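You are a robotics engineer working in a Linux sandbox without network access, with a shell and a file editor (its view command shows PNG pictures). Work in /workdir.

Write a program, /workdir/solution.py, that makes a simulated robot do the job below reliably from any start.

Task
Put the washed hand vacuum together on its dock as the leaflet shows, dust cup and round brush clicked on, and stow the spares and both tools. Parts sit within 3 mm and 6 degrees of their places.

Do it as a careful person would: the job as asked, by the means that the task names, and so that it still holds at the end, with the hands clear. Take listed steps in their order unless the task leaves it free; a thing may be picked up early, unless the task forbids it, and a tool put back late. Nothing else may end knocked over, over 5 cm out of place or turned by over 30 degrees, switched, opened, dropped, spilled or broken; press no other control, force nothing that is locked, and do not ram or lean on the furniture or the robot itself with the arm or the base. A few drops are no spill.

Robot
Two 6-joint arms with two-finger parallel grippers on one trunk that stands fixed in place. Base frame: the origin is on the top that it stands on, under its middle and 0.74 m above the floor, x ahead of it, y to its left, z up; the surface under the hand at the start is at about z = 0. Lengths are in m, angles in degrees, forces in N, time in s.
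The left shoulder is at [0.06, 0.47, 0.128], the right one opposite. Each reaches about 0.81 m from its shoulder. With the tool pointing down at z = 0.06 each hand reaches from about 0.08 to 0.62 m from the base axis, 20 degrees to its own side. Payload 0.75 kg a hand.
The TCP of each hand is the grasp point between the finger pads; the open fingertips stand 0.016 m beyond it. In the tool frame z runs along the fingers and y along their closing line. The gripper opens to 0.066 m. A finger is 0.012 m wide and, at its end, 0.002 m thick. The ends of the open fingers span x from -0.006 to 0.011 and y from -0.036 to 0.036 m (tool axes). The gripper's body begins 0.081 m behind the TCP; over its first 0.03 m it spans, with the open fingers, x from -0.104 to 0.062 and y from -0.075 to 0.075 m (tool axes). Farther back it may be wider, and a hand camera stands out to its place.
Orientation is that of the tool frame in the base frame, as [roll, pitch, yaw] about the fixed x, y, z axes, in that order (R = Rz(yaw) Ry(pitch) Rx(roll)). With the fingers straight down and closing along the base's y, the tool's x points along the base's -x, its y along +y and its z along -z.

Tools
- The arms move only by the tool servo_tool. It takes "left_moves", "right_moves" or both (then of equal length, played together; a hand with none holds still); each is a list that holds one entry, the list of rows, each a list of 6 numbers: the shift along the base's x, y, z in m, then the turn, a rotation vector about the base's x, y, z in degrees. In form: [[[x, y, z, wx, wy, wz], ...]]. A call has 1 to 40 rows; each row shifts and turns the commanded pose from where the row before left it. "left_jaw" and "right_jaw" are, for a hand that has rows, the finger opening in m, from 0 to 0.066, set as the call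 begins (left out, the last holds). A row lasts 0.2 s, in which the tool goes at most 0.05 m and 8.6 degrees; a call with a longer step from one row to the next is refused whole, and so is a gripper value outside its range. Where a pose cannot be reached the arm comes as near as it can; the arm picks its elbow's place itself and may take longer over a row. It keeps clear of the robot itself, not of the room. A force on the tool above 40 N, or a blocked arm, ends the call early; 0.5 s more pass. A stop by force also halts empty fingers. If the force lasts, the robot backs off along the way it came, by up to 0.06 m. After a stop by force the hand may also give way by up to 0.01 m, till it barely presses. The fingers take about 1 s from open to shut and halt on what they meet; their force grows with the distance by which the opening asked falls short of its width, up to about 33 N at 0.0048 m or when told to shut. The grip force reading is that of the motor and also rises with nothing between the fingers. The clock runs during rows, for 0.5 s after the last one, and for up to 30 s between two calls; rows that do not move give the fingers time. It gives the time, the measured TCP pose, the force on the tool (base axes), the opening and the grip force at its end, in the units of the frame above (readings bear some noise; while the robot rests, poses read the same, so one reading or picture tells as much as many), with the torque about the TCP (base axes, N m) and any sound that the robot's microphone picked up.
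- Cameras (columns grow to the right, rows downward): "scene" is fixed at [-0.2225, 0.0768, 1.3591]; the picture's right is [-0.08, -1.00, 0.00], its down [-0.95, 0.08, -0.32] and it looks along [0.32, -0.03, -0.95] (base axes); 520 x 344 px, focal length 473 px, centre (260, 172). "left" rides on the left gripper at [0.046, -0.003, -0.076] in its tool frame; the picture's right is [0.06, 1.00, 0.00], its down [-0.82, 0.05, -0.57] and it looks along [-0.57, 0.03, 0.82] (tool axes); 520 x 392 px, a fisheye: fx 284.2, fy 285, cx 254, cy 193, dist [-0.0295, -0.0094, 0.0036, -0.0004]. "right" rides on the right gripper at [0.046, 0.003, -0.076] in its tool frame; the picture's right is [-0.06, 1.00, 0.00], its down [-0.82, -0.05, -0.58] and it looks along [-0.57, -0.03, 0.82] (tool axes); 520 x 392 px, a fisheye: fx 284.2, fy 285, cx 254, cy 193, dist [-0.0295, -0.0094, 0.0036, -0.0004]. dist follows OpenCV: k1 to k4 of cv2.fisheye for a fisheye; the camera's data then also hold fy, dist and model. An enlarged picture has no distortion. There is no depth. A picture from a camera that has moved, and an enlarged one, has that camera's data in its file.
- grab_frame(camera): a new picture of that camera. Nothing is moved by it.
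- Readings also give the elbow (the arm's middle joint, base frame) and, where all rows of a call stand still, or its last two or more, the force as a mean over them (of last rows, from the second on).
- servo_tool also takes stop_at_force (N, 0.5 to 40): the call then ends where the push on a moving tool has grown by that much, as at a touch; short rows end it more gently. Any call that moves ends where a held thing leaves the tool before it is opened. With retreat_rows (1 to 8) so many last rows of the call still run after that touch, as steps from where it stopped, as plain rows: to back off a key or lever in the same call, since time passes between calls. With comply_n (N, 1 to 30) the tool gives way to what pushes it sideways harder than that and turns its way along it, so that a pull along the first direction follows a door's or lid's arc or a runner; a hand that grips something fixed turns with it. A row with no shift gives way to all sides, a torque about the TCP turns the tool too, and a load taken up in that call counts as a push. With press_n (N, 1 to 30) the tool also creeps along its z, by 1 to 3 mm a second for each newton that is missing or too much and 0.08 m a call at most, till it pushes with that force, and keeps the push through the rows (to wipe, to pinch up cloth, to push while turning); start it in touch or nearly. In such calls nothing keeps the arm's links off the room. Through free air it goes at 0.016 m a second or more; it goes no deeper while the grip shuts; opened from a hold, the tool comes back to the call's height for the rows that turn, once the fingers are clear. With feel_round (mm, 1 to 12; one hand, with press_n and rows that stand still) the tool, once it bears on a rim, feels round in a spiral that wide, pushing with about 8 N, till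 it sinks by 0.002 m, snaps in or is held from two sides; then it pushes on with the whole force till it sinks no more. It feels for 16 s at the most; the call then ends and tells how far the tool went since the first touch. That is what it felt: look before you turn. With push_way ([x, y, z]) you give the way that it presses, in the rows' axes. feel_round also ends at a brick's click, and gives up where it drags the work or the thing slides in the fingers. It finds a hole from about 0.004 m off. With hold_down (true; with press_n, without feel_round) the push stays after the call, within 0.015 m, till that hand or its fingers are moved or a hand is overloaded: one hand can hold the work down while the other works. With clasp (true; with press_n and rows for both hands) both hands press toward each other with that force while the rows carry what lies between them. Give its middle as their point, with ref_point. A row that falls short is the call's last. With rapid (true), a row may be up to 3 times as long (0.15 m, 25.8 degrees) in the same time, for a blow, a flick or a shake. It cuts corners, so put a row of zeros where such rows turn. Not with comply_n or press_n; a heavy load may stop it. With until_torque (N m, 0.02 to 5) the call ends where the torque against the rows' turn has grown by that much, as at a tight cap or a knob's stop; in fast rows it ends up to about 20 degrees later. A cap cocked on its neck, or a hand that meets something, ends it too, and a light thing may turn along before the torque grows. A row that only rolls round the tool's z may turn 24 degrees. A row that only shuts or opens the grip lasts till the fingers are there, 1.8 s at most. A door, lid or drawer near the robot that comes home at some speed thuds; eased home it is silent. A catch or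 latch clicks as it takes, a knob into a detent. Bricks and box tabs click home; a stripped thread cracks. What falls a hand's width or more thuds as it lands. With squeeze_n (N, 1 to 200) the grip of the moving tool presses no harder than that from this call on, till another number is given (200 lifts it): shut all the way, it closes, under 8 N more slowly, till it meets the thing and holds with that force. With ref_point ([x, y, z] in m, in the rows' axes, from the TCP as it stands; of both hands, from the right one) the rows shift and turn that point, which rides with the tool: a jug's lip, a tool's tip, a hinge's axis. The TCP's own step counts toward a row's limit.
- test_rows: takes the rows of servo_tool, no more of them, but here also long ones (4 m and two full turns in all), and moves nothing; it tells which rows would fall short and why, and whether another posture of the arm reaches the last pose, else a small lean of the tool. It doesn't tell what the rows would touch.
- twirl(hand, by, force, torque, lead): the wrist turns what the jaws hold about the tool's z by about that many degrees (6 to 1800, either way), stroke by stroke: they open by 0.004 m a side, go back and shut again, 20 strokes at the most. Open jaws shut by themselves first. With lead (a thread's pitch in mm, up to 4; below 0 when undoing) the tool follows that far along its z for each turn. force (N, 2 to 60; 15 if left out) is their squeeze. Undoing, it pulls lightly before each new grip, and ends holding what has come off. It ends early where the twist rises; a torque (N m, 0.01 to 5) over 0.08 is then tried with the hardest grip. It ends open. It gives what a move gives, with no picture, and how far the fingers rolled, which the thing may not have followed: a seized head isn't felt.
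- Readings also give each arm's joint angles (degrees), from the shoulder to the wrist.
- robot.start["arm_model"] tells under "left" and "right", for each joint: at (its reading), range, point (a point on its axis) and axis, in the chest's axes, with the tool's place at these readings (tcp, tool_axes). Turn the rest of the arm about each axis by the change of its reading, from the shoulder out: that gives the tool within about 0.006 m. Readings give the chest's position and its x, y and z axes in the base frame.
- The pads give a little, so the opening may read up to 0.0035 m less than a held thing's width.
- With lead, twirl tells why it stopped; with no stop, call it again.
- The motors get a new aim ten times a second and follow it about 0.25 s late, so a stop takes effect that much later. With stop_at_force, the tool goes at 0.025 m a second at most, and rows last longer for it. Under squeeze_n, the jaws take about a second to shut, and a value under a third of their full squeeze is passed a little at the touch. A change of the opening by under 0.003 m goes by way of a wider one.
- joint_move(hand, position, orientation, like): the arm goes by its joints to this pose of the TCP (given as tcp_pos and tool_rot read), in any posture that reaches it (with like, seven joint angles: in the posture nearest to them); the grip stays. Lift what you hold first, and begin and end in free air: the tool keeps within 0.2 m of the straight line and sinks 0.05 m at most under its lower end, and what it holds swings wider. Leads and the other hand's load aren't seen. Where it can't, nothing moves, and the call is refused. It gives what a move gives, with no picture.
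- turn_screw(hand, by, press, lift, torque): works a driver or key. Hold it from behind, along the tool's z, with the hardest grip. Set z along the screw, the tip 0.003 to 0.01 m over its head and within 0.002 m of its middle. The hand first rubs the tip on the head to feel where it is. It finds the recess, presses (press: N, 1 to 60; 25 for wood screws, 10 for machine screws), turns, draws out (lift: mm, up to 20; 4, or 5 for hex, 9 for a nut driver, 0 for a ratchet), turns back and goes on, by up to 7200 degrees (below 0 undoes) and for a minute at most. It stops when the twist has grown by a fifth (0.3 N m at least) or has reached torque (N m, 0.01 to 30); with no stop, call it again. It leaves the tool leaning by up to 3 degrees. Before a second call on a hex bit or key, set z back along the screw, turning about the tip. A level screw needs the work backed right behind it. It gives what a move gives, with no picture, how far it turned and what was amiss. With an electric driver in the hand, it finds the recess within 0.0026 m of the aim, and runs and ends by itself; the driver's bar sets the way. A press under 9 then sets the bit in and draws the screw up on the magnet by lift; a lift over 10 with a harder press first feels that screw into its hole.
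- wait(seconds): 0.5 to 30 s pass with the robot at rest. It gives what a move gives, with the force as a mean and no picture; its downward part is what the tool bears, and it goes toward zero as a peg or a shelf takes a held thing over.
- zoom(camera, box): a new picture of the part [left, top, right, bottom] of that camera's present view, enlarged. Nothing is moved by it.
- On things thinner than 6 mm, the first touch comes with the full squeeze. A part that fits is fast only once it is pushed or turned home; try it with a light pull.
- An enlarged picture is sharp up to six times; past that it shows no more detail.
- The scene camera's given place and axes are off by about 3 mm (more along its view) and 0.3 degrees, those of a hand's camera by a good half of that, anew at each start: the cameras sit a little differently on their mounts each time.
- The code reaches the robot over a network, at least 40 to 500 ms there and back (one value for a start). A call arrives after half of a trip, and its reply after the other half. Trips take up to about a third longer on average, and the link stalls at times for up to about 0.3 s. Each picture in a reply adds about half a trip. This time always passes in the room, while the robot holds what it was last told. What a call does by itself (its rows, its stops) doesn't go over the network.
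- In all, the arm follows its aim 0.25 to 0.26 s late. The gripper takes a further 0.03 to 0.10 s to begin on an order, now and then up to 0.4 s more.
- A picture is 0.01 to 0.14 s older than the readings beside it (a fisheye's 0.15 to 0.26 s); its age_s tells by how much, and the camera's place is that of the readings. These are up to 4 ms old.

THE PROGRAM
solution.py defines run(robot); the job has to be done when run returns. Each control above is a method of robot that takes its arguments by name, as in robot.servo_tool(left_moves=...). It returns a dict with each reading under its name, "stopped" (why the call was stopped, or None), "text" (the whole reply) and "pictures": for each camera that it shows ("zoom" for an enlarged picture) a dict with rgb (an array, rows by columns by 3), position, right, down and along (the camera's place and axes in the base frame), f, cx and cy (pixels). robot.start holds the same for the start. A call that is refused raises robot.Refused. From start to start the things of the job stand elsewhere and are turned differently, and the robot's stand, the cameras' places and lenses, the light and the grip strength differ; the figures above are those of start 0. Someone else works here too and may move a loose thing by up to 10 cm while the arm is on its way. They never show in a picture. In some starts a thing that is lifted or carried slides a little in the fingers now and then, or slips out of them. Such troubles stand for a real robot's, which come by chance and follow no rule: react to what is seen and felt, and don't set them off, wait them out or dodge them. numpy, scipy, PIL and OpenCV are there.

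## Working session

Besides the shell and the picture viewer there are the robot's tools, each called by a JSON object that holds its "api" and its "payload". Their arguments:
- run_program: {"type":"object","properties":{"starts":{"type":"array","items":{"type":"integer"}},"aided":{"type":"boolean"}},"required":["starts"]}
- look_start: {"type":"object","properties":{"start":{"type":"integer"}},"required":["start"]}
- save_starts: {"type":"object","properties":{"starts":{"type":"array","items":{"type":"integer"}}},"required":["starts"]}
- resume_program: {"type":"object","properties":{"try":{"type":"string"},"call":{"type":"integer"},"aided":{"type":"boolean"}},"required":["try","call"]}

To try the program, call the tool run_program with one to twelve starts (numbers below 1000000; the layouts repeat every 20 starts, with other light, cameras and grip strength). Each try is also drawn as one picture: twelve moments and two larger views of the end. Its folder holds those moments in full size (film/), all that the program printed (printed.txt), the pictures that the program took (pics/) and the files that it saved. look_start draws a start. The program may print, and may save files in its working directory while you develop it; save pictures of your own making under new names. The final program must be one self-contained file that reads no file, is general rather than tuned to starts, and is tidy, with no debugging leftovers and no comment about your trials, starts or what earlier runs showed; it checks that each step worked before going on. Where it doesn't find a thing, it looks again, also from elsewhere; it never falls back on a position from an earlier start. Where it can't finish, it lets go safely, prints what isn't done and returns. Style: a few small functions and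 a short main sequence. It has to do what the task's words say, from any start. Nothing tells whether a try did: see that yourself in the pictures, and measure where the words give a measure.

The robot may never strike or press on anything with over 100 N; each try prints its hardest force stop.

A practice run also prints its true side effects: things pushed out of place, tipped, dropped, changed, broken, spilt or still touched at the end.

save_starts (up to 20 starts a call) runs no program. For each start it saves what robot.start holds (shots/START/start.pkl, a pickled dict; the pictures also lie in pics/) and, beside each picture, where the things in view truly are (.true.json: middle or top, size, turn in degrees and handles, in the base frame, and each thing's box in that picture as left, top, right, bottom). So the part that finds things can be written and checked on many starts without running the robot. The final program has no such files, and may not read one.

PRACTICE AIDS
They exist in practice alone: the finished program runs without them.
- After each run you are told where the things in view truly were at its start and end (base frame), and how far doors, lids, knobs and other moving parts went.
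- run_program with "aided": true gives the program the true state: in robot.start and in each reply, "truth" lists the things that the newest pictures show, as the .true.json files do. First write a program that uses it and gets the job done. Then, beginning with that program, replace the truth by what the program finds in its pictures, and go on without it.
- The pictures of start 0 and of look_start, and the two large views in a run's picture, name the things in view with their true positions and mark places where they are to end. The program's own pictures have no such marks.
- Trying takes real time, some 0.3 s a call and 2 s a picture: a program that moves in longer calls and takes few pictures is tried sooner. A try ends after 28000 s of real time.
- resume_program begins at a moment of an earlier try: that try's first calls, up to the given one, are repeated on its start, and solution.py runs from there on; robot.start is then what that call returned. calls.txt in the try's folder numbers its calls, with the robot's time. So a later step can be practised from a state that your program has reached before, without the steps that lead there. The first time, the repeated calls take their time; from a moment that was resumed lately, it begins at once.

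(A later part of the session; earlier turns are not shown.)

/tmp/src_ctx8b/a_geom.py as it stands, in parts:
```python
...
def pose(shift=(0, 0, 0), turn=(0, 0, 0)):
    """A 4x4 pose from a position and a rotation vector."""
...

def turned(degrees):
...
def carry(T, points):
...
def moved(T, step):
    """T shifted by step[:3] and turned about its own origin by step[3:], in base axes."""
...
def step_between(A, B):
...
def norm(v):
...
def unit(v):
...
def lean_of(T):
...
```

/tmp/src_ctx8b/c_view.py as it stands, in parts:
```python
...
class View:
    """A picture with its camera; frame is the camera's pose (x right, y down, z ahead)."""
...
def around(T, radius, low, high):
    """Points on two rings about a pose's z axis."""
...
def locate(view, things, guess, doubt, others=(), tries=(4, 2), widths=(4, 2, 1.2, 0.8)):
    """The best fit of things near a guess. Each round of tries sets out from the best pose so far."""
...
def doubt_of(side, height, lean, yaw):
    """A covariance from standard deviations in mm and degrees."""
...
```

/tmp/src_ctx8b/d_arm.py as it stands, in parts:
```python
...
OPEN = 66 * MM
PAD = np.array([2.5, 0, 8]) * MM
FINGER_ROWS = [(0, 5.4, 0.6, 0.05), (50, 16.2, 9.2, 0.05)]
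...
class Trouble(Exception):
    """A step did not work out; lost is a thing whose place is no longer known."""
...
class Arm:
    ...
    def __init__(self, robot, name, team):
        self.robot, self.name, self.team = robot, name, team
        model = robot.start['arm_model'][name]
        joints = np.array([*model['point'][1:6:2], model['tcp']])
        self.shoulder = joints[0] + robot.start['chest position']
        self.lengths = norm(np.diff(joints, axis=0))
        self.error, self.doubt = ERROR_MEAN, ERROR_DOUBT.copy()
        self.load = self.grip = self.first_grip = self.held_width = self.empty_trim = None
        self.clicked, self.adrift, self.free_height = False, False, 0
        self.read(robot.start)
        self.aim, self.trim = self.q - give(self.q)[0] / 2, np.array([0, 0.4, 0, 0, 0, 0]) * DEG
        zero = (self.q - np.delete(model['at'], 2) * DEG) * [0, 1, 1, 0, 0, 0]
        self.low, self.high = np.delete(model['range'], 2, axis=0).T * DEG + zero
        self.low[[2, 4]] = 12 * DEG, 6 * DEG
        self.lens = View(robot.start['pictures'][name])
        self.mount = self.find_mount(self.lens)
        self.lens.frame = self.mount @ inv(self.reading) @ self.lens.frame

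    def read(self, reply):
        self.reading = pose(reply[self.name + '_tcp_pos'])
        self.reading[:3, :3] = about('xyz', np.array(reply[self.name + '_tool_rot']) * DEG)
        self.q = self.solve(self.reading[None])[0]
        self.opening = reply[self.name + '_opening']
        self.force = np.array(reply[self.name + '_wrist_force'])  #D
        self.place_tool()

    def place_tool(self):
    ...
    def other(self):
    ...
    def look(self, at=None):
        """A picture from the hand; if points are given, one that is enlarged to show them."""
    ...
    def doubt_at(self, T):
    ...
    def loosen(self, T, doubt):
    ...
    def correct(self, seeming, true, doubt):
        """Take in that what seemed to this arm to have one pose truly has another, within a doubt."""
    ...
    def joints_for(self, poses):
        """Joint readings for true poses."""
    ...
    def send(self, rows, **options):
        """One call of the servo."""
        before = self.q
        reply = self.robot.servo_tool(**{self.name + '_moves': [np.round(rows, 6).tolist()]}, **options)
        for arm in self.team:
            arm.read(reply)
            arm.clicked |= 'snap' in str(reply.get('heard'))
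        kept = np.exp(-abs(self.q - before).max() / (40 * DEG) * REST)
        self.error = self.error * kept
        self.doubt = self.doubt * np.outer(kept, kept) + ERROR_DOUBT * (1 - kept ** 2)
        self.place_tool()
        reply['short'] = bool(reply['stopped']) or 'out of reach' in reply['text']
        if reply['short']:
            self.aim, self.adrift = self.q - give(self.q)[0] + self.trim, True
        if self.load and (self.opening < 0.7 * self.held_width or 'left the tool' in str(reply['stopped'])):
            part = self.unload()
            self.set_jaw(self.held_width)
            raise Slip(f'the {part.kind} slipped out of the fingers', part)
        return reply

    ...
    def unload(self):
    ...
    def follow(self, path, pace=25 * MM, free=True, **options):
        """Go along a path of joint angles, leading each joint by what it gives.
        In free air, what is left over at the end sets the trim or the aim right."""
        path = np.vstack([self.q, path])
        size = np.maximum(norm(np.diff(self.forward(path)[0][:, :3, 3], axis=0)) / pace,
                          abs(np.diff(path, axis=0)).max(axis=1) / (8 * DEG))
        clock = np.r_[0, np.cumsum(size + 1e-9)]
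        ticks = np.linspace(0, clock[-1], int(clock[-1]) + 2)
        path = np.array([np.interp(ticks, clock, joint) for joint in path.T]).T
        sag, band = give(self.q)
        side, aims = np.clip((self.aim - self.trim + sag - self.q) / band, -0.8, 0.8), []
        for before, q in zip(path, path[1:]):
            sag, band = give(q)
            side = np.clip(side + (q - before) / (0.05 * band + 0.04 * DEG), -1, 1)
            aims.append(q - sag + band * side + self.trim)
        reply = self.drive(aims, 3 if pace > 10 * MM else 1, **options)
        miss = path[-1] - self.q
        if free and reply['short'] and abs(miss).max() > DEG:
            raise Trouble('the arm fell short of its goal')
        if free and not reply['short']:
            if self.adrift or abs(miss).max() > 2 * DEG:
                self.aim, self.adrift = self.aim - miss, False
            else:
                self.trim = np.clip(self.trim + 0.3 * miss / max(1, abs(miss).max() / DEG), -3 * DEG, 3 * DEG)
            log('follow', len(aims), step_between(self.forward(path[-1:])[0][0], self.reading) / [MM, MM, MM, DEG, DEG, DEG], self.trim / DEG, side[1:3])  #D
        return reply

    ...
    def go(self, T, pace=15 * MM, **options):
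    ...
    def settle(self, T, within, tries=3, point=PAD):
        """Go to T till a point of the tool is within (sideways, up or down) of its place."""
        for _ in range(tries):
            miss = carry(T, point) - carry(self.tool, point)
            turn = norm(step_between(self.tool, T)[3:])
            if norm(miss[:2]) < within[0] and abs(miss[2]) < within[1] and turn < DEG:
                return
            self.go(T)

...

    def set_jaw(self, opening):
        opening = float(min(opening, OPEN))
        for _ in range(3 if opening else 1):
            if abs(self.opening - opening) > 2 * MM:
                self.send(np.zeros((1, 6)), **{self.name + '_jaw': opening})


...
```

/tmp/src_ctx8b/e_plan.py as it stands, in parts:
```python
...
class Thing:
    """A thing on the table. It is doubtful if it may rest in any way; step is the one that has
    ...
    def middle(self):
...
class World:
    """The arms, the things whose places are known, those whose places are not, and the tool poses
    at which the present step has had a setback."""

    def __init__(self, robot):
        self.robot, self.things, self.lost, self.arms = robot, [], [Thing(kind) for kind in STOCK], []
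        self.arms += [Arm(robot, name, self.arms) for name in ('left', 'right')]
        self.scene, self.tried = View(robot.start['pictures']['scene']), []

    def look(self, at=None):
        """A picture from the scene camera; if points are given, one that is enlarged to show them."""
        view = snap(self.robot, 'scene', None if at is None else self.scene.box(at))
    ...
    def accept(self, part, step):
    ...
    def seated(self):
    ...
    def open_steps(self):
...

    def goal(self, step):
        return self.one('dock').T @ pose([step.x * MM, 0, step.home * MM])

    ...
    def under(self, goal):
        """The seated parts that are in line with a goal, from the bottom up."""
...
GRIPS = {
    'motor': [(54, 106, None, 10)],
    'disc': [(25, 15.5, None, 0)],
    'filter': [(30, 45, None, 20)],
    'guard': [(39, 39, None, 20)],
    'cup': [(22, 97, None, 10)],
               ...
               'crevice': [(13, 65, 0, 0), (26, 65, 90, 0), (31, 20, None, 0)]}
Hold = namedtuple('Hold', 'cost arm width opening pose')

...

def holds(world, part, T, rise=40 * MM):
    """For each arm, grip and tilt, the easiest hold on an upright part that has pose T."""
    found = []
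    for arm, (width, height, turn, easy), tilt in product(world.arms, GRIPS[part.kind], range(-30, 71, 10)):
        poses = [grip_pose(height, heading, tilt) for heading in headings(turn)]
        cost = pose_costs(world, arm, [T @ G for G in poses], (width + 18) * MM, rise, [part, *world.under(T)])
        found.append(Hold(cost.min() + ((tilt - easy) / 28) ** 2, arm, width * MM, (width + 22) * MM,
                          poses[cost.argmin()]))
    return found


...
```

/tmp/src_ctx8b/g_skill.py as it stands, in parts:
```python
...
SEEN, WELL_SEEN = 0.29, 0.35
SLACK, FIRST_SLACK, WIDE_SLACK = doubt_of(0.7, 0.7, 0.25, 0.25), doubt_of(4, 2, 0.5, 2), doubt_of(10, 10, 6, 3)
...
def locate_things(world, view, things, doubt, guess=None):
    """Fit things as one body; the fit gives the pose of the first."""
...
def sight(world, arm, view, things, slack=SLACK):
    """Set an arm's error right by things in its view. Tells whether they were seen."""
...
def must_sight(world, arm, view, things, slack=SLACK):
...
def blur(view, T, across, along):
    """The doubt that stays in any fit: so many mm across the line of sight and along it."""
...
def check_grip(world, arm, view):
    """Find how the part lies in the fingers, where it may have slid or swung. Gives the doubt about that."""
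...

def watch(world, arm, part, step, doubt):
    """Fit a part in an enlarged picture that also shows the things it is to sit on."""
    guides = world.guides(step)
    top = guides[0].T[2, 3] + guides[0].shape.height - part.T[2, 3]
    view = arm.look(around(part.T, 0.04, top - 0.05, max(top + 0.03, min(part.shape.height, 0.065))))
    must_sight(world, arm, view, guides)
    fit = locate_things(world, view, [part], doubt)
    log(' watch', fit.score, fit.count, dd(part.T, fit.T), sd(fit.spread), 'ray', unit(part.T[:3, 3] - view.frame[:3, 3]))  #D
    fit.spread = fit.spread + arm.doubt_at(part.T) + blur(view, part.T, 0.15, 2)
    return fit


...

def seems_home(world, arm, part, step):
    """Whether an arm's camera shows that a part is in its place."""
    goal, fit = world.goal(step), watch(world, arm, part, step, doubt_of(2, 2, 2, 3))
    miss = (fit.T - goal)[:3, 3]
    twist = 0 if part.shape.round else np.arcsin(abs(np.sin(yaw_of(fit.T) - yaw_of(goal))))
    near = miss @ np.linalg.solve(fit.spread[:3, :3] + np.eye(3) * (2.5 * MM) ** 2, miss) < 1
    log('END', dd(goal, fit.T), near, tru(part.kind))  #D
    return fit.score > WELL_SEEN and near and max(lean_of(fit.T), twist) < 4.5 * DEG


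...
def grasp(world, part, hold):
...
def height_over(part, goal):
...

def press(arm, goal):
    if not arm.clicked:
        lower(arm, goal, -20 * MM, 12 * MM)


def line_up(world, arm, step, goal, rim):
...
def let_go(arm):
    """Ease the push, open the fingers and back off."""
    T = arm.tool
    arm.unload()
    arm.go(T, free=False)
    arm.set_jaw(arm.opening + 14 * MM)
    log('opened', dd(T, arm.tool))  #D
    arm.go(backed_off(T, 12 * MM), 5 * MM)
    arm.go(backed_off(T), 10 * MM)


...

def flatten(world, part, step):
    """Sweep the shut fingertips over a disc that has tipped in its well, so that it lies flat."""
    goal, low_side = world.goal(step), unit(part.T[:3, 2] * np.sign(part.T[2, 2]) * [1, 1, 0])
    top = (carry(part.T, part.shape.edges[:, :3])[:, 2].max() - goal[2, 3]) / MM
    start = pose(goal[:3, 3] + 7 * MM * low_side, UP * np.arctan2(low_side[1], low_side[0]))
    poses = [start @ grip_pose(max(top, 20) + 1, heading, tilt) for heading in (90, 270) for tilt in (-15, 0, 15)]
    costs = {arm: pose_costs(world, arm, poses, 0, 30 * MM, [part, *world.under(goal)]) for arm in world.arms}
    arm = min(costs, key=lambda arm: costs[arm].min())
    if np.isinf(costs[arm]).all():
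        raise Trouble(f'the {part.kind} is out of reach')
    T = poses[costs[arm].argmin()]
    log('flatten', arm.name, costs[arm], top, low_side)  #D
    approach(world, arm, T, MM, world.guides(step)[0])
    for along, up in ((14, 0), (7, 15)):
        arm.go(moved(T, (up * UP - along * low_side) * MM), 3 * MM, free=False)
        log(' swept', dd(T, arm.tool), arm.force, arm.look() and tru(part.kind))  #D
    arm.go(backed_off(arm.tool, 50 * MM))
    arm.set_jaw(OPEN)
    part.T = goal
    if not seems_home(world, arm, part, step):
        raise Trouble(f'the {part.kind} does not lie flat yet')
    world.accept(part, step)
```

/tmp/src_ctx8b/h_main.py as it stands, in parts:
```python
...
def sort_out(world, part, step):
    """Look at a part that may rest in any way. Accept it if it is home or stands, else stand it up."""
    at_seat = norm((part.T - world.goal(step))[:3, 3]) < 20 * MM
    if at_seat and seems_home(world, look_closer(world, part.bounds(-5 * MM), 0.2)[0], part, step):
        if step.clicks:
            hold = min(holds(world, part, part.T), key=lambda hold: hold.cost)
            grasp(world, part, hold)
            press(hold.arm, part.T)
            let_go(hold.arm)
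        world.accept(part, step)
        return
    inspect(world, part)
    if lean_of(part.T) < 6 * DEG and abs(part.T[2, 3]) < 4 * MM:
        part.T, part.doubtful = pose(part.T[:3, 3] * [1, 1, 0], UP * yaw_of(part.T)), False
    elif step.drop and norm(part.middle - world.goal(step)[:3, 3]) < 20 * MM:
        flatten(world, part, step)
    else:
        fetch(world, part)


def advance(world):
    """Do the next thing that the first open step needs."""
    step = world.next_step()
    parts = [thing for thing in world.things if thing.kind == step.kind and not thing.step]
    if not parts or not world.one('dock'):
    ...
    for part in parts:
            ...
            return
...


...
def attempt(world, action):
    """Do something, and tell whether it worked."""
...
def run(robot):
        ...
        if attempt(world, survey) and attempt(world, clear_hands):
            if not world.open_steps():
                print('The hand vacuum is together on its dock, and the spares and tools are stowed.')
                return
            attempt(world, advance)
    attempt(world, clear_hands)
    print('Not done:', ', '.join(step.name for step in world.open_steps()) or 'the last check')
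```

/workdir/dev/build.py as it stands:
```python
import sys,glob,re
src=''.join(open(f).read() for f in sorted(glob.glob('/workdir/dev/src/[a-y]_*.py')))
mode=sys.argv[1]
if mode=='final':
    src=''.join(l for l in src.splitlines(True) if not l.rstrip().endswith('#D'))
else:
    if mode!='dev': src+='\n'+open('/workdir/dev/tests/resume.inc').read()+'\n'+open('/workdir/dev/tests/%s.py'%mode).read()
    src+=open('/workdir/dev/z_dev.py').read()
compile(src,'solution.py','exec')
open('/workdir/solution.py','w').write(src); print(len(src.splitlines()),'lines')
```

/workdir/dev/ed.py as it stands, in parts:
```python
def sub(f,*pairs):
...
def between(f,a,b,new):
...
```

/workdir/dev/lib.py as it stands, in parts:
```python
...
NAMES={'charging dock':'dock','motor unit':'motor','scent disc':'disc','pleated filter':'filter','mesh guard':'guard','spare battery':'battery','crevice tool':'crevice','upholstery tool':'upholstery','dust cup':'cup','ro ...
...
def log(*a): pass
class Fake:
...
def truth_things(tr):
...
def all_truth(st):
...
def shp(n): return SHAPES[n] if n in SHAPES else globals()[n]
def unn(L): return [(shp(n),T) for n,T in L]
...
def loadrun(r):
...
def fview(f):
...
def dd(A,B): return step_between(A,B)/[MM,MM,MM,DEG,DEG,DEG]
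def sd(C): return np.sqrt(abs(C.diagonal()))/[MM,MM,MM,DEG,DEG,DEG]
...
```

```bash
cd /workdir/dev; ls; cat show.py | head -50; cat verify.py
```

```text
an_cmd.py
an_err.py
an_err2.py
an_err3.py
an_model.py
build.py
calib.py
crop.py
dbg_find.py
drops.py
ed.py
kin0.py
knocks.py
lg
lib.py
mont.py
mos.py
show.py
showbest.py
smoke.py
src
stats.py
t_find.py
t_plan.py
t_wide.py
tests
util.py
verify.py
z_dev.py
from lib import *
# show.py run cols scale call call ...
o=loadrun(sys.argv[1]); ims=[]
for n in sys.argv[4:]:
    im=None
    for i,f in enumerate([f for f in o['fits'] if int(f['tag'][:f['tag'].index('_')])==int(n)]):
        im=draw(fview(f),unn(f['things']),f['T'],unn(f['others']),im=im,col=[(0,255,0),(255,0,255),(0,255,255),(255,255,0)][i%4])
        cv2.putText(im,'%s %s %.2f'%(n,f['things'][0][0],f['score']),(200,30+30*i),0,1,(0,0,255),2)
    if im is None:
        im=cv2.resize(cv2.imread(o['png'][int(n)]),None,fx=2,fy=2); cv2.putText(im,n,(200,30),0,1,(0,0,255),2)
    ims.append(im)
mont(ims,int(sys.argv[2]),'/tmp/m.png',float(sys.argv[3]))
from lib import *
for d in sorted(glob.glob('/workdir/runs/%03d_*'%int(sys.argv[1]))):
    o=pickle.load(open(d+'/out.pkl','rb')); best={}
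    docks=[t for c in o['calls'] for t in c[3].get('truth') or [] if t['name']=='charging dock']; D=tpose(docks[-1])
    for c in o['calls']:
        for t in c[3].get('truth') or []:
            for s in STEPS:
                if NAMES.get(t['name'])==s.kind:
                    e=norm(carry(D,np.array([s.x*MM,0,s.home*MM])+SHAPES[s.kind].middle)-t['centre'])/MM
                    if s.kind!='filter' or e<15: best[s.name]=(e,t['tilt'],0 if SHAPES[s.kind].round else abs((t['yaw']-docks[-1]['yaw']+90)%180-90))
    snaps=sum('snap' in str(c[3].get('heard')) for c in o['calls']); thuds=sum('thud' in str(c[3].get('heard')) for c in o['calls'])
    print(d[-8:],' '.join('%.0f/%d/%d'%best.get(s.name,(99,9,9)) for s in STEPS),'snaps',snaps,'thuds',thuds,'dock moved %.0f'%(norm(np.array(docks[0]['centre'])-docks[-1]['centre'])/MM))
```

```bash
cd /workdir/dev; cat lib.py; cat t_wide.py
```

```text
import sys,glob; sys.path.insert(0,'/workdir/dev')
from util import *
for _f in sorted(glob.glob('/workdir/dev/src/[a-y]_*.py')):
    exec(compile(open(_f).read(),_f,'exec'),globals())
NAMES={'charging dock':'dock','motor unit':'motor','scent disc':'disc','pleated filter':'filter','mesh guard':'guard','spare battery':'battery','crevice tool':'crevice','upholstery tool':'upholstery','dust cup':'cup','round dusting brush':'brush','leaflet':'leaflet'}
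def tpose(t): return pose([t['centre'][0],t['centre'][1],t['foot_top_z'][0]],[0,0,t['yaw']*DEG])
def draw(view,things,T,others=(),k=2,im=None,col=(0,255,0),crop=None):
    if im is None: im=cv2.resize((255*(view.rgb[...,::-1]/255)**0.75).astype(np.uint8),None,fx=k,fy=k,interpolation=cv2.INTER_CUBIC)
    P,D=edges_in_view(view,things,T,others); u=view.project(P)
    u=u[sample(view.free,u)>0.99] if len(u) else u
    for x,y in (u+0.5)*k-0.5:
        cv2.circle(im,(int(round(x)),int(round(y))),0 if k<2 else 1,col,-1)
    if crop and len(u):
        c=((u.max(0)+u.min(0))/2*k).astype(int); im=cv2.getRectSubPix(im,crop,(float(c[0]),float(c[1])))
    return im
def log(*a): pass
class Fake:
    def __init__(s,st): s.start=pickle.load(open(f'/workdir/shots/{st}/start.pkl','rb'))
def truth_things(tr):
    out=[]
    for t in tr:
        k=NAMES[t['name']]; out.append(Thing(k,tpose(t)))
    return out
def all_truth(st):
    seen={}
    for c in('scene','left','right'):
        for t in json.load(open(f'/workdir/shots/{st}/pics/000_{c}.true.json'))['things']: seen[t['name'],tuple(t['centre'])]=t
    return list(seen.values())
def shp(n): return SHAPES[n] if n in SHAPES else globals()[n]
def unn(L): return [(shp(n),T) for n,T in L]
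def rundir(r):
    g=sorted(glob.glob(f'/workdir/runs/{r}' if 'start' in r else '/workdir/runs/%03d_start%s'%(int(r.split(':')[0]),r.split(':')[1]))); return g[-1]
def loadrun(r):
    d=rundir(r); o=pickle.load(open(d+'/out.pkl','rb'))
    files=sorted([f for f in glob.glob(d+'/pics/*.png') if '/000_' not in f],key=lambda f:int(os.path.basename(f).split('_')[0]))
    o['png']=dict(zip([c[0] for c in o['calls'] if c[1] in('zoom','grab_frame')],files))
    for f in o['fits']: f['n']=int(f['tag'].split('_')[0]); f['png']=o['png'].get(f['n']) or f"{d}/pics/{f['tag']}.png"
    return o
def fview(f):
    v=View(loadpic(f['png'])); v.frame=f['frame']; v.blockers=unn(f['blockers'])
    if f.get('balls') is not None: v.balls=f['balls']
    return v
def dd(A,B): return step_between(A,B)/[MM,MM,MM,DEG,DEG,DEG]
def sd(C): return np.sqrt(abs(C.diagonal()))/[MM,MM,MM,DEG,DEG,DEG]
def tru(k): return ''
"""First wide scene picture of runs, with the arms as they stood: rank of the true place."""
from lib import *
import lib
np.set_printoptions(precision=2,suppress=True,linewidth=200)
def first_wide(r):
    o=loadrun(r); c=next(c for c in o['calls'] if c[1]=='grab_frame' and c[2]['camera']=='scene')
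    w=World(Fake(0)); sv=[x for x in o['calls'][:c[0]] if x[1]=='servo_tool'][-1][3]
    for a in w.arms: a.read(sv)
    v=View(loadpic(o['png'][c[0]])); v.balls=np.vstack([MAST,*[a.body() for a in w.arms]]); v.tag=r
    return w,v,c[3]['truth']
ALL=[d.split('/')[-1][:3]+':'+d.split('start')[1] for d in sorted(glob.glob('/workdir/runs/0*')) if d.split('/')[-1][:3] in('018','019','021','025')]
```

```bash
cd /workdir/dev; cat > t_watch.py <<'E'
from lib import *
np.set_printoptions(precision=1,suppress=True,linewidth=200)
n=0; lows=[]
for d in sorted(glob.glob('/workdir/runs/%03d_*'%int(sys.argv[1]))):
    o=loadrun(os.path.basename(d)); F=o['fits']; kinds={c[0]:(c[1],c[2].get('camera')) for c in o['calls']}
    for a,f in zip(F,F[1:]):
        if a['n']==f['n'] and kinds.get(f['n'],(0,0))[0]=='zoom' and kinds[f['n']][1]!='scene' and len(f['things'])==1 and not f['k'] and not a['k']:
            v=fview(f); n+=1
            g=locate(v,unn(f['things']),f['guess'],f['doubt']+WIDE_SLACK,unn(f['others']))
            lows.append((f['things'][0][0],f['score'],g.score))
            if g.score>f['score']+0.06:
                t=min((t for t in f['truth'] if NAMES[t['name']]==f['things'][0][0]),key=lambda t:norm(np.array(t['centre'])-f['T'][:3,3]),default=None)
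                mid=shp(f['things'][0][0]).middle
                print(d[-8:],f['n'],f['things'][0][0],'%.2f %.2f'%(f['score'],g.score),dd(f['T'],g.T),*([] if t is None else ['narrow',(carry(f['T'],mid)-t['centre'])/MM,'%.0f'%(lean_of(f['T'])/DEG),'wide',(carry(g.T,mid)-t['centre'])/MM,'%.0f'%(lean_of(g.T)/DEG),'tilt',t['tilt']]),flush=True)
print(n)
for k in SHAPES:
    s=np.array([x[1:] for x in lows if x[0]==k])
    if len(s): print(k,len(s),np.percentile(s[:,0],[0,2,10,50,90])*100,np.percentile(s[:,1]-s[:,0],[0,2,10,50,90,98])*100)
E
export OPENBLAS_NUM_THREADS=1; (timeout 560 python3 t_watch.py 26 > /tmp/w26.txt 2>&1 &) ; timeout 560 python3 t_watch.py 27 > /tmp/w27.txt 2>&1; sleep 5; cat /tmp/w26.txt /tmp/w27.txt
```

```text
start140 108 disc 0.46 0.63 [-2.2  0.7  7.6 -2.6 -3.4  0.1] narrow [ 8.2  0.7 -0.1] 0 wide [5.7 1.7 7.4] 4 tilt 0
start141 116 disc 0.57 0.73 [-3.4  4.  11.4  5.9 -1.2 -0.5] narrow [ 4.1 12.3 -0.5] 1 wide [ 0.6 15.7 10.8] 6 tilt 0
start142 113 disc 0.62 0.70 [ 1.3 -0.6 -1.8  2.4 -0.3 -0.1] narrow [-0.6  0.6 -0.5] 1 wide [ 0.7 -0.3 -2.2] 3 tilt 0
start143 122 disc 0.46 0.68 [ 1.5 -3.  -3.1 -5.8  5.1 -0. ] narrow [ 4.7  2.3 -0.5] 2 wide [ 6.7 -0.  -3.7] 7 tilt 0
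start144 105 disc 0.57 0.77 [-3.6  4.2 13.7 -1.4 -1.2  0.1] narrow [ 0.5  4.4 -0.7] 1 wide [-3.3  8.7 13. ] 1 tilt 0
start145 102 disc 0.71 0.77 [ 0.1 -0.1 -0.  -0.2 -0.1 -0.1] narrow [1.8 1.  0.7] 0 wide [1.9 0.9 0.7] 1 tilt 0
start145 108 disc 0.56 0.72 [-1.   0.5 -0.2  0.5  0.2 -0.3] narrow [ 3.5  0.1 -0. ] 1 wide [ 2.5  0.6 -0.3] 0 tilt 0
start146 113 disc 0.55 0.71 [-4.4  3.8 14.1 -1.4 -2.8  1. ] narrow [ 1.9  2.  -1.1] 1 wide [-2.8  5.9 13. ] 2 tilt 0
start147 114 disc 0.46 0.55 [-0.7  0.4 -0.3  3.8  4.2  0. ] narrow [ 0.4 -0.8 -0.9] 0 wide [ 0.2 -0.8 -1.3] 6 tilt 0
start147 202 guard 0.58 0.65 [ 0.3  0.8 23.   0.5  0.   0.1] narrow [-1.   0.  -0.9] 1 wide [-0.7  0.6 22.1] 0 tilt 1
start147 206 guard 0.60 0.66 [ 0.1  0.1  0.1  0.3 -0.2 -0.1] narrow [-1.   0.1 -0.4] 0 wide [-1.1  0.  -0.4] 0 tilt 0
start148 38 motor 0.07 0.41 [-0.5 19.4  1.7  0.7 -0.  -0.2] narrow [ 2.4 -2.5 -1.4] 1 wide [ 1.9 16.1  0.2] 1 tilt 1
start148 48 motor 0.51 0.58 [-2.1  2.7  0.8  0.9  0.6  0.9] narrow [ 3.1 14.5 -0. ] 0 wide [ 1.7 16.1  0.7] 2 tilt 2
start148 62 motor 0.52 0.58 [-0.5  0.6  0.5  0.5  0.4 -0.3] narrow [ 1.3 17.2 -0.3] 0 wide [ 1.2 17.3  0.2] 0 tilt 0
start148 326 disc 0.65 0.72 [ 0.7 -1.3 -0.4 -1.1  0.7 -0. ] narrow [ 1.8 -4.  -0. ] 1 wide [ 2.6 -5.2 -0.4] 1 tilt 0
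start148 332 disc 0.41 0.53 [-0.7 -0.2 -0.3 -3.   5.8  0.4] narrow [ 2.6 -4.8 -0.5] 1 wide [ 2.5 -4.6 -0.8] 7 tilt 0
start150 161 disc 0.50 0.60 [ 0.3  0.3 -1.  -3.6  1.3 -0.1] narrow [-0.6 -0.9 -0.6] 2 wide [-0.1 -0.2 -1.7] 6 tilt 0
start154 128 disc 0.46 0.55 [-1.5  0.8  1.2  5.2  1.5 -0.2] narrow [-0.1 -4.6 -0.8] 1 wide [-1.4 -4.3  0.4] 6 tilt 0
start154 500 filter 0.29 0.75 [ -5.4  -6.8   1.6 -10.4   3.2   0.2] narrow [ 4.2 -2.7 -2.5] 8 wide [ 0.4 -4.6 -0.7] 3 tilt 3
start154 501 filter 0.28 0.75 [ -5.   -7.    1.6 -11.4   2.5  -0.1] narrow [ 4.2 -3.1 -2.6] 9 wide [ 0.5 -4.6 -0.7] 3 tilt 3
507
motor 71 [ 6.9 34.9 43.4 56.5 69.5] [-0.6 -0.5 -0.1  0.2  2.3  6.5]
disc 65 [ 0.   0.   0.  76.5 87.7] [-40.8  -5.5  -0.3   1.   11.4  19.2]
filter 111 [28.1 58.5 67.1 73.8 82.5] [-1.  -0.7 -0.2  0.1  0.8  1.3]
guard 48 [51.  52.3 56.2 64.6 72.1] [-7.  -1.1 -0.3  0.   2.2  6.1]
cup 40 [35.6 38.8 40.9 47.7 52. ] [-3.1 -2.  -0.2  0.1  0.7  3. ]
brush 24 [74.5 75.7 78.  81.9 84.1] [-0.4 -0.4 -0.2  0.1  0.2  0.4]
battery 50 [62.6 64.1 66.6 73.1 78.6] [-1.9 -1.2 -0.4  0.1  1.8  3.9]
crevice 50 [60.6 60.8 62.7 72.7 79. ] [-2.4 -1.2 -0.3  0.4  2.1  4.5]
upholstery 48 [71.8 72.8 74.4 79.4 86.2] [-1.4 -0.5 -0.3  0.   0.1  0.6]
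start152 107 disc 0.46 0.58 [-0.4  0.1  0.   1.5  3.7 -0.2] narrow [-3.9 -0.8 -0.9] 1 wide [-3.9 -0.9 -0.9] 5 tilt 0
start155 149 disc 0.43 0.50 [-1.6 -0.3  0.4 -5.   3.8 -0.4] narrow [ 9.2  1.1 -0.3] 1 wide [8.  1.4 0. ] 7 tilt 0
start156 158 disc 0.45 0.53 [ 0.3 -0.  -0.7  2.6 -0.2 -0.2] narrow [ 1.6 -0.9 -0.9] 1 wide [ 1.9 -1.2 -1.6] 3 tilt 0
start158 120 disc 0.52 0.71 [-3.6  2.8 10.4  3.9  2.1  0.9] narrow [ 8.  -0.4 -0.3] 1 wide [ 4.6  2.  10.1] 5 tilt 0
start159 127 disc 0.43 0.55 [-0.1 -1.6  0.8 -4.1  4.7 -0.6] narrow [ 8.1 -4.1 -1. ] 1 wide [ 8.5 -5.3 -0.2] 7 tilt 0
start168 121 disc 0.58 0.69 [ 1.2 -0.7 -1.8 -0.7  2.1 -0.1] narrow [-8.3 -2.   0.1] 1 wide [-6.9 -2.7 -1.7] 2 tilt 0
start169 114 disc 0.43 0.53 [-0.3  3.5 12.7  4.5 -0.8  0.1] narrow [ 2.2  5.6 -0.9] 2 wide [ 1.9  8.6 11.8] 3 tilt 0
_start54 110 disc 0.46 0.61 [-0.4  2.2  8.2 -7.4 -0.9 -0.5] narrow [-7.4 -2.3 -0.8] 1 wide [-7.9  0.7  7.3] 7 tilt 0
_start54 492 filter 0.75 0.84 [-0.3 -0.3 -0.3 -1.   1.1 -1.5] narrow [-5.2 -0.4 -0.4] 8 wide [-4.8 -0.2 -0.8] 9 tilt 9
_start54 498 filter 0.39 0.76 [-4.9 -4.8  1.7 -3.5  1.8 -0.2] narrow [-1.3  2.  -2.6] 2 wide [-5.3 -1.2 -1. ] 6 tilt 6
_start54 509 filter 0.37 0.74 [-5.3 -5.2  1.9 -3.9  2.4  0.3] narrow [-0.9  1.9 -2.2] 1 wide [-5.1 -1.4 -0.4] 6 tilt 6
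_start54 521 filter 0.39 0.73 [-5.6 -5.2  2.  -4.   2.5 -1.6] narrow [-0.8  2.7 -2.6] 2 wide [-5.1 -0.7 -0.8] 6 tilt 6
_start54 525 filter 0.40 0.74 [-5.8 -5.7  2.2 -4.1  2.7  2.2] narrow [-0.6  2.3 -2.5] 2 wide [-5.2 -1.4 -0.5] 7 tilt 7
_start54 529 filter 0.64 0.76 [-0.7 -0.6  0.2 -0.3  0.3  0.4] narrow [-4.9 -0.4 -0.7] 6 wide [-5.5 -0.8 -0.5] 6 tilt 6
_start54 545 filter 0.33 0.74 [-9.3 -8.8  3.4 -6.5  4.2 -0.1] narrow [ 2.5  4.1 -3.2] 1 wide [-4.8 -1.5 -0.1] 9 tilt 9
_start54 549 filter 0.41 0.73 [-8.7 -7.2  3.  -4.1  4.9 -0.6] narrow [ 1.6  3.9 -2.9] 4 wide [-4.8 -1.3 -0.1] 9 tilt 9
_start54 553 filter 0.36 0.72 [-8.8 -7.4  3.1 -4.4  5.2 -0.3] narrow [ 1.2  4.4 -3.8] 3 wide [-5.2 -0.8 -1. ] 8 tilt 8
_start54 557 filter 0.41 0.74 [-7.  -5.8  2.5 -3.3  3.9 -0.5] narrow [ 0.1  2.8 -3.2] 3 wide [-5.1 -1.5 -0.9] 8 tilt 8
_start54 605 filter 0.40 0.69 [-11.3  -6.8   2.9  -0.8   1.3  -0.6] narrow [ 5.1  5.4 -3.8] 1 wide [-5.6 -1.1 -0.9] 1 tilt 1
_start54 640 filter 0.43 0.68 [-11.3  -6.9   2.9  -0.8   1.2  -0.3] narrow [ 5.1  5.3 -3.7] 1 wide [-5.5 -1.3 -0.8] 1 tilt 1
_start54 656 filter 0.40 0.70 [-11.6  -7.    3.   -0.8   1.3   0.3] narrow [ 6.1  5.8 -3. ] 2 wide [-4.9 -0.8 -0.1] 2 tilt 2
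520
motor 52 [35.1 38.4 50.7 62.1 70.8] [-0.3 -0.2 -0.1  0.1  1.7  2.2]
disc 62 [ 0.   0.   0.  82.  88.8] [-5.4 -2.6 -0.1  0.5  7.6 14.5]
filter 142 [33.4 38.5 62.8 73.9 82.6] [-0.8 -0.6 -0.3  0.1  1.7 36.1]
guard 48 [43.2 47.  50.5 64.5 72.6] [-0.9 -0.7 -0.4  0.1  0.9  5.1]
cup 43 [37.3 40.4 42.5 48.2 52. ] [-3.4 -2.  -1.   0.1  0.6  0.9]
brush 24 [75.3 75.9 77.  80.2 83. ] [-0.9 -0.7 -0.2  0.   0.2  0.3]
battery 50 [62.1 64.9 67.  72.2 77.9] [-5.1 -4.2 -2.5  0.   0.6  1.4]
crevice 49 [62.8 64.4 67.8 73.2 82.1] [-1.3 -0.7 -0.1  0.2  1.   2.1]
upholstery 50 [69.1 69.6 75.8 79.3 87.5] [-0.6 -0.6 -0.3  0.   0.1  0.5]
```

```bash
cd /workdir/dev; cp -r src /tmp/src_ctx9a; cat ed.py; cat > /tmp/e.py <<'E'
from ed import *
sub('src/d_arm.py',
"""        self.clicked, self.adrift, self.free_height = False, False, 0
""","""        self.clicked, self.adrift, self.free_height, self.pops = False, False, 0, 0
""",
"""        self.force = np.array(reply[self.name + '_wrist_force'])  #D
""","""        self.force = np.array(reply[self.name + '_wrist_force'])  #D
        self.bears_down = reply[self.name + '_wrist_force'][2] > 14
""",
"""        for arm in self.team:
            arm.read(reply)
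            arm.clicked |= 'snap' in str(reply.get('heard'))
""","""        heard = str(reply.get('heard'))
        self.pops += heard.count('pop')
        for arm in self.team:
            arm.read(reply)
            arm.clicked |= 'snap' in heard
""",
"""        if free and not reply['short']:
""","""        if free and not (reply['short'] or self.bears_down):
""",
"""            if norm(miss[:2]) < within[0] and abs(miss[2]) < within[1] and turn < DEG:
                return
""","""            there = norm(miss[:2]) < within[0] and abs(miss[2]) < within[1] and turn < DEG
            if there or self.bears_down and miss[2] < 0:
                return
""",
"""    def set_jaw(self, opening):
        opening = float(min(opening, OPEN))
        for _ in range(3 if opening else 1):
            if abs(self.opening - opening) > 2 * MM:
                self.send(np.zeros((1, 6)), **{self.name + '_jaw': opening})
""","""    def jaw(self, opening):
        return {self.name + '_jaw': float(min(opening, OPEN))}

    def set_jaw(self, opening):
        for _ in range(3 if opening else 1):
            if abs(self.opening - min(opening, OPEN)) > 2 * MM:
                self.send(np.zeros((1, 6)), **self.jaw(opening))
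""")
sub('src/e_plan.py',
'''    """The arms, the things whose places are known, those whose places are not, and the tool poses
    at which the present step has had a setback."""
''','''    """The arms, the things whose places are known, those whose places are not, the tool poses at
    which the present step has had a setback, and how many joints that popped have been mended."""
''',
"""        self.scene, self.tried = View(robot.start['pictures']['scene']), []
""","""        self.scene, self.tried, self.mended = View(robot.start['pictures']['scene']), [], 0
""",
"""    def goal(self, step):
""","""    def joint_loose(self):
        return sum(arm.pops for arm in self.arms) > self.mended

    def goal(self, step):
""",
"""Hold = namedtuple(""","""PRESSING_GRIPS = {**GRIPS, 'cup': [(54, 50, None, 45), (54, 64, None, 45)]}
Hold = namedtuple(""",
"""def holds(world, part, T, rise=40 * MM):""","""def holds(world, part, T, rise=40 * MM, grips=GRIPS):""",
"""    found = []
    for arm, (width, height, turn, easy), tilt in product(world.arms, GRIPS[part.kind], range(-30, 71, 10)):
""","""    found, below = [], [other for other in world.under(T) if other.middle[2] < T[2, 3] + part.shape.middle[2]]
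    for arm, (width, height, turn, easy), tilt in product(world.arms, grips[part.kind], range(-30, 71, 10)):
""",
"""rise, [part, *world.under(T)])""","""rise, [part, *below])""")
between('src/g_skill.py','def watch(','def seems_home(','''def side_view(world, arm, part, step):
    """An enlarged picture that shows a part and the things it is to sit on."""
    guides = world.guides(step)
    top = guides[0].T[2, 3] + guides[0].shape.height - part.T[2, 3]
    view = arm.look(around(part.T, 0.04, top - 0.05, max(top + 0.03, min(part.shape.height, 0.065))))
    must_sight(world, arm, view, guides)
    return view


def watch(world, arm, view, part, doubt):
    """Fit a part in an arm's view. The fit's spread takes in the doubt about that arm."""
    fit = locate_things(world, view, [part], doubt)
    log(' watch', fit.score, fit.count, dd(part.T, fit.T), sd(fit.spread), 'ray', unit(part.T[:3, 3] - view.frame[:3, 3]))  #D
    fit.spread = fit.spread + arm.doubt_at(part.T) + blur(view, part.T, 0.15, 2)
    return fit


def measure(world, arm, step):
    """Find the held part's pose over its seat with the cameras of both hands.
    Where the two plainly disagree, the one that looks on from the side is believed."""
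    part, view = arm.load, arm.look()
    in_hand = check_grip(world, arm, view)
    sight(world, arm, view, world.guides(step))
    arm.loosen(part.T, in_hand)
    view = side_view(world, arm.other, part, step)
    fit, wide = (watch(world, arm.other, view, part, arm.doubt_at(part.T) + slack)
                 for slack in (doubt_of(2, 2, 1.5, 1.5), WIDE_SLACK))
    if fit.score < max(SEEN, 0.7 * wide.score):
        fit = wide
        arm.loosen(part.T, WIDE_SLACK)
        log('WIDE')  #D
    if fit.score < SEEN:
        raise Trouble(f'the {part.kind} is not seen at its seat')
    doubt = arm.doubt_at(part.T)
    gain = doubt @ inv(doubt + fit.spread)
    arm.correct(part.T, moved(part.T, gain @ step_between(part.T, fit.T)), doubt - gain @ doubt)


''')
sub('src/g_skill.py',
"""    goal, fit = world.goal(step), watch(world, arm, part, step, doubt_of(2, 2, 2, 3))
""","""    goal, fit = world.goal(step), watch(world, arm, side_view(world, arm, part, step), part, doubt_of(2, 2, 2, 3))
""",
'''    """Ease the push, open the fingers and back off."""
    T = arm.tool
    arm.unload()
    arm.go(T, free=False)
    arm.set_jaw(arm.opening + 14 * MM)
''','''    """Ease the push, open the fingers and back off. After a click they open at once, lest they lever the joint."""
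    T, opening = arm.tool, arm.opening + 14 * MM
    arm.unload()
    arm.go(T, free=False, **(arm.jaw(opening) if arm.clicked else {}))
    arm.set_jaw(opening)
''',
"""                press(arm, goal)
            return
    loose =""","""                press(arm, goal)
            return
        if height_over(part, goal) > rim + 5 * MM:
            rim = rims[0]
    loose =""",
"""def flatten(""",'''def press_home(world, part):
    """Take hold of a part that sits in its place, and press it down. Tells whether it clicked."""
    hold = min(holds(world, part, part.T, grips=PRESSING_GRIPS), key=lambda hold: hold.cost)
    if hold.cost == np.inf:
        raise Trouble(f'the {part.kind} is out of reach')
    log('press_home', part.kind, hold.cost, hold.arm.name, 180 - lean_of(hold.pose) / DEG)  #D
    goal = part.T
    grasp(world, part, hold)
    with suppress(Slip):
        press(hold.arm, goal)
    part.T = goal
    let_go(hold.arm)
    return hold.arm.clicked


def flatten(''')
sub('src/h_main.py',
"""            hold = min(holds(world, part, part.T), key=lambda hold: hold.cost)
            grasp(world, part, hold)
            press(hold.arm, part.T)
            let_go(hold.arm)
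""","""            press_home(world, part)
""",
"""def advance(world):""",'''def refasten(world):
    """A joint was heard to pop: press the parts that click, from the bottom up, till one of them does."""
    parts = [part for part in world.seated() if part.step.clicks]
    part = next((part for part in parts * 2 if press_home(world, part)), None)
    print('A joint popped;', f'the {part.step.name} has clicked on again.' if part else 'nothing clicked when pressed.')
    world.mended += 1


def advance(world):''',
"""            if not world.open_steps():
                print('The hand vacuum is together on its dock, and the spares and tools are stowed.')
                return
            attempt(world, advance)
    attempt(world, clear_hands)
    print('Not done:', ', '.join(step.name for step in world.open_steps()) or 'the last check')
""","""            if not (world.open_steps() or world.joint_loose()):
                print('The hand vacuum is together on its dock, and the spares and tools are stowed.')
                return
            attempt(world, refasten if world.joint_loose() else advance)
    attempt(world, clear_hands)
    undone = [step.name for step in world.open_steps()] + ['a joint that popped'] * world.joint_loose()
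    print('Not done:', ', '.join(undone) or 'the last check')
""")
E
PYTHONPATH=. python3 /tmp/e.py; cat t_plan.py | head -40
```

```text
def sub(f,*pairs):
    f='/workdir/dev/'+f; s=open(f).read()
    for a,b in zip(pairs[::2],pairs[1::2]):
        assert s.count(a)==1,(s.count(a),a); s=s.replace(a,b)
    open(f,'w').write(s)
def between(f,a,b,new):
    f='/workdir/dev/'+f; s=open(f).read(); i=s.index(a); j=s.index(b,i) if b else len(s)
    open(f,'w').write(s[:i]+new+s[j:])
from lib import *; import time
for st in range(20):
    w=World(Fake(st)); w.things=truth_things(all_truth(st)); D=w.one('dock').T; o=[];t0=time.time()
    for kind,base,x,z,rim in STEPS:
        goal=D@pose([x*MM,0,z*MM]); c=[(best_move(w,p,goal,(rim-z+15)*MM),p) for p in w.things if p.kind==kind and not p.seated]
        if not c: o.append('?');continue
        m,p=min(c,key=lambda a:a[0].cost); p.T=goal;p.seated=True
        o.append(kind[:3]+(':--' if m.arm is None else ':%s%d/%d(%.0f,%.0f)'%(m.note[0][0],*m.note[1:])))
    print(st,' '.join(o),'%.0fs'%(time.time()-t0))
```

```bash
cd /workdir/dev; cat > /tmp/e.py <<'E'
from ed import *
sub('src/d_arm.py',
"""        self.bears_down = reply[self.name + '_wrist_force'][2] > 14
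""","",
"""        if free and not (reply['short'] or self.bears_down):
""","""        if free and not reply['short'] and reply[self.name + '_wrist_force'][2] < TOUCH_FORCE:
""",
"""            there = norm(miss[:2]) < within[0] and abs(miss[2]) < within[1] and turn < DEG
            if there or self.bears_down and miss[2] < 0:
                return
""","""            if norm(miss[:2]) < within[0] and abs(miss[2]) < within[1] and turn < DEG:
                return
""",
"""PAD = np""","""TOUCH_FORCE = 14
PAD = np""")
E
PYTHONPATH=. python3 /tmp/e.py
cat > /tmp/q.py <<'E'
import pickle, glob, numpy as np
F=[]
for d in sorted(glob.glob('/workdir/runs/02[67]_*')):
    c=pickle.load(open(d+'/out.pkl','rb'))['calls']
    free={int(l.split()[0]) for l in open(d+'/log.txt') if ' follow ' in l}
    f=[(r[('left' if 'left_moves' in kw else 'right')+'_wrist_force'][2],n) for n,name,kw,r in c if name=='servo_tool' and n in free]
    print(d[-8:],np.percentile([x[0] for x in f],[50,90,99]).round(1),[(n,x) for x,n in f if x>12][:8])
E
python3 /tmp/q.py
cat > t_press.py <<'E'
from lib import *
for st in range(20):
    w=World(Fake(st)); w.things=truth_things(all_truth(st)); w.lost=[]; o=[]
    for a in w.arms:
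        goal = pose(a.shoulder * [1, 1, 0]) @ turned(12 * np.sign(a.shoulder[1])) @ pose([0.38, 0, 0.23], [0, np.pi, 0])
        a.q=a.joints_for([goal])[0]; a.place_tool()
    for i,s in enumerate(STEPS):
        p=next((p for p in w.things if p.kind==s.kind and not p.step),None)
        if p is None: p=Thing(s.kind,pose()); w.things.append(p)
        w.accept(p,s)
        if i in (4,5,9):
            for k in ('cup','brush')[:1+(i>4)]:
                h=min(holds(w,w.one(k),w.one(k).T,grips=PRESSING_GRIPS),key=lambda h:h.cost)
                o.append('%d%s %s %.1f/%d'%(i,k[0],h.arm.name[0],h.cost,round(180-lean_of(h.pose)/DEG)))
    print(st,' | '.join(o))
E
export OPENBLAS_NUM_THREADS=1; timeout 500 python3 t_press.py
```

```text
start140 [0.8 4.1 6.8] []
start141 [0.4 3.6 5.4] []
start142 [1.  3.7 5.4] []
start143 [0.9 3.5 5.5] []
start144 [0.7 3.5 5.2] []
start145 [0.4 3.5 4.5] []
start146 [0.2 3.4 5. ] []
start147 [0.3 3.9 6.3] []
start148 [-1.   3.4  5.1] []
start149 [0.4 3.2 4.9] []
start150 [0.6 3.9 5.5] []
start154 [0.  3.3 4.8] []
start121 [0.3 3.8 4.9] []
start151 [0.3 3.7 6.1] []
start152 [0.8 3.6 5.4] []
start153 [0.8 3.3 5. ] []
start155 [0.1 3.4 5.6] []
start156 [0.4 3.6 6. ] []
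start157 [0.4 3.5 5.6] []
start158 [-0.1  3.3  5.1] []
start159 [0.6 3.4 5.5] []
start168 [0.  3.3 5.7] []
start169 [-0.1  3.2  4.9] []
_start54 [ 1.3 19.7 36.4] [(511, 14.1), (512, 15.0), (513, 17.1), (514, 20.5), (515, 21.2), (516, 18.5), (517, 21.6), (526, 14.4)]
0 4c r 0.0/40 | 5c r 0.6/50 | 5b l 0.0/30 | 9c r 0.6/50 | 9b l 0.0/30
1 4c r 0.0/40 | 5c r 0.7/40 | 5b l 0.0/30 | 9c r 0.7/40 | 9b l 0.0/30
2 4c l 0.2/40 | 5c r 0.3/50 | 5b l 0.0/30 | 9c r 0.3/50 | 9b l 0.0/30
3 4c l 0.0/40 | 5c l 0.6/50 | 5b r 0.0/30 | 9c l 0.6/50 | 9b r 0.0/30
4 4c r 0.0/40 | 5c r 0.7/40 | 5b l 0.0/30 | 9c r 0.7/40 | 9b l 0.0/30
5 4c r 0.0/40 | 5c r 0.7/40 | 5b l 0.0/30 | 9c r 0.7/40 | 9b l 0.0/30
6 4c r 0.0/40 | 5c r 0.5/50 | 5b l 0.0/30 | 9c r 0.5/50 | 9b l 0.0/30
7 4c r 0.0/40 | 5c r 0.7/40 | 5b l 0.0/30 | 9c r 0.7/40 | 9b l 0.0/30
8 4c r 0.0/40 | 5c l 0.4/50 | 5b r 0.1/40 | 9c l 0.4/50 | 9b r 0.1/40
9 4c r 0.1/40 | 5c r 0.7/40 | 5b l 0.0/30 | 9c r 0.7/40 | 9b l 0.0/30
10 4c r 0.0/40 | 5c r 0.7/50 | 5b l 0.0/30 | 9c r 0.7/50 | 9b l 0.0/30
11 4c r 0.0/40 | 5c r 0.7/50 | 5b l 0.0/30 | 9c r 0.7/50 | 9b l 0.0/30
12 4c l 0.1/40 | 5c r 0.3/50 | 5b l 0.0/30 | 9c r 0.3/50 | 9b l 0.0/30
13 4c l 0.2/40 | 5c r 0.3/50 | 5b l 0.0/30 | 9c r 0.3/50 | 9b l 0.0/30
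14 4c l 0.1/40 | 5c l 0.7/40 | 5b r 0.0/30 | 9c l 0.7/40 | 9b r 0.0/30
15 4c r 0.0/40 | 5c l 0.6/50 | 5b r 0.1/40 | 9c l 0.6/50 | 9b r 0.1/40
16 4c r 0.2/50 | 5c r 0.2/50 | 5b l 0.0/30 | 9c r 0.2/50 | 9b l 0.0/30
17 4c r 0.0/40 | 5c r 0.5/50 | 5b l 0.0/30 | 9c r 0.5/50 | 9b l 0.0/30
18 4c r 0.0/40 | 5c r 0.7/50 | 5b l 0.1/40 | 9c r 0.7/50 | 9b l 0.1/40
19 4c l 0.0/40 | 5c l 0.7/50 | 5b r 0.1/40 | 9c l 0.7/50 | 9b r 0.1/40
```

```bash
cd /workdir/dev; sed -i 's/^TOUCH_FORCE = 14/TOUCH_FORCE = 12/' src/d_arm.py; cat > tests/pops.py <<'E'
_let_go, _todo = let_go, []
def let_go(arm):
    if not _todo:
        _todo.append(np.random.default_rng(int(abs(arm.robot.start['left_tcp_pos'][1]) * 1e4)))
        _todo.append(['brush'] + ['cup'] * (_todo[0].random() < 0.4))
    if arm.load and arm.clicked and arm.load.kind in _todo[1]:
        _todo[1].remove(arm.load.kind)
        a, before, T = _todo[0].uniform(0, 6.28), arm.pops, arm.tool
        for k in range(1, 6):
            arm.go(moved(T, np.array([2.5 * MM * np.cos(a), 2.5 * MM * np.sin(a), MM, -0.6 * DEG * np.sin(a) * -1, 0.6 * DEG * np.cos(a) * -1, 0]) * k), free=False)
            if arm.pops > before: break
        print('levered', arm.load.kind, k, arm.pops - before)
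    _let_go(arm)
E
python3 build.py pops; timeout 300 python3 smoke.py 3 | tail -3
```

```text
1971 lines
The hand vacuum is together on its dock, and the spares and tools are stowed.
calls 444 sim 381 real 8 cpu 10
3 mot:0 dis:2 fil:0 gua:0 cup:3 bru:1 bat:3 fil:0 cre:3 uph:1
```

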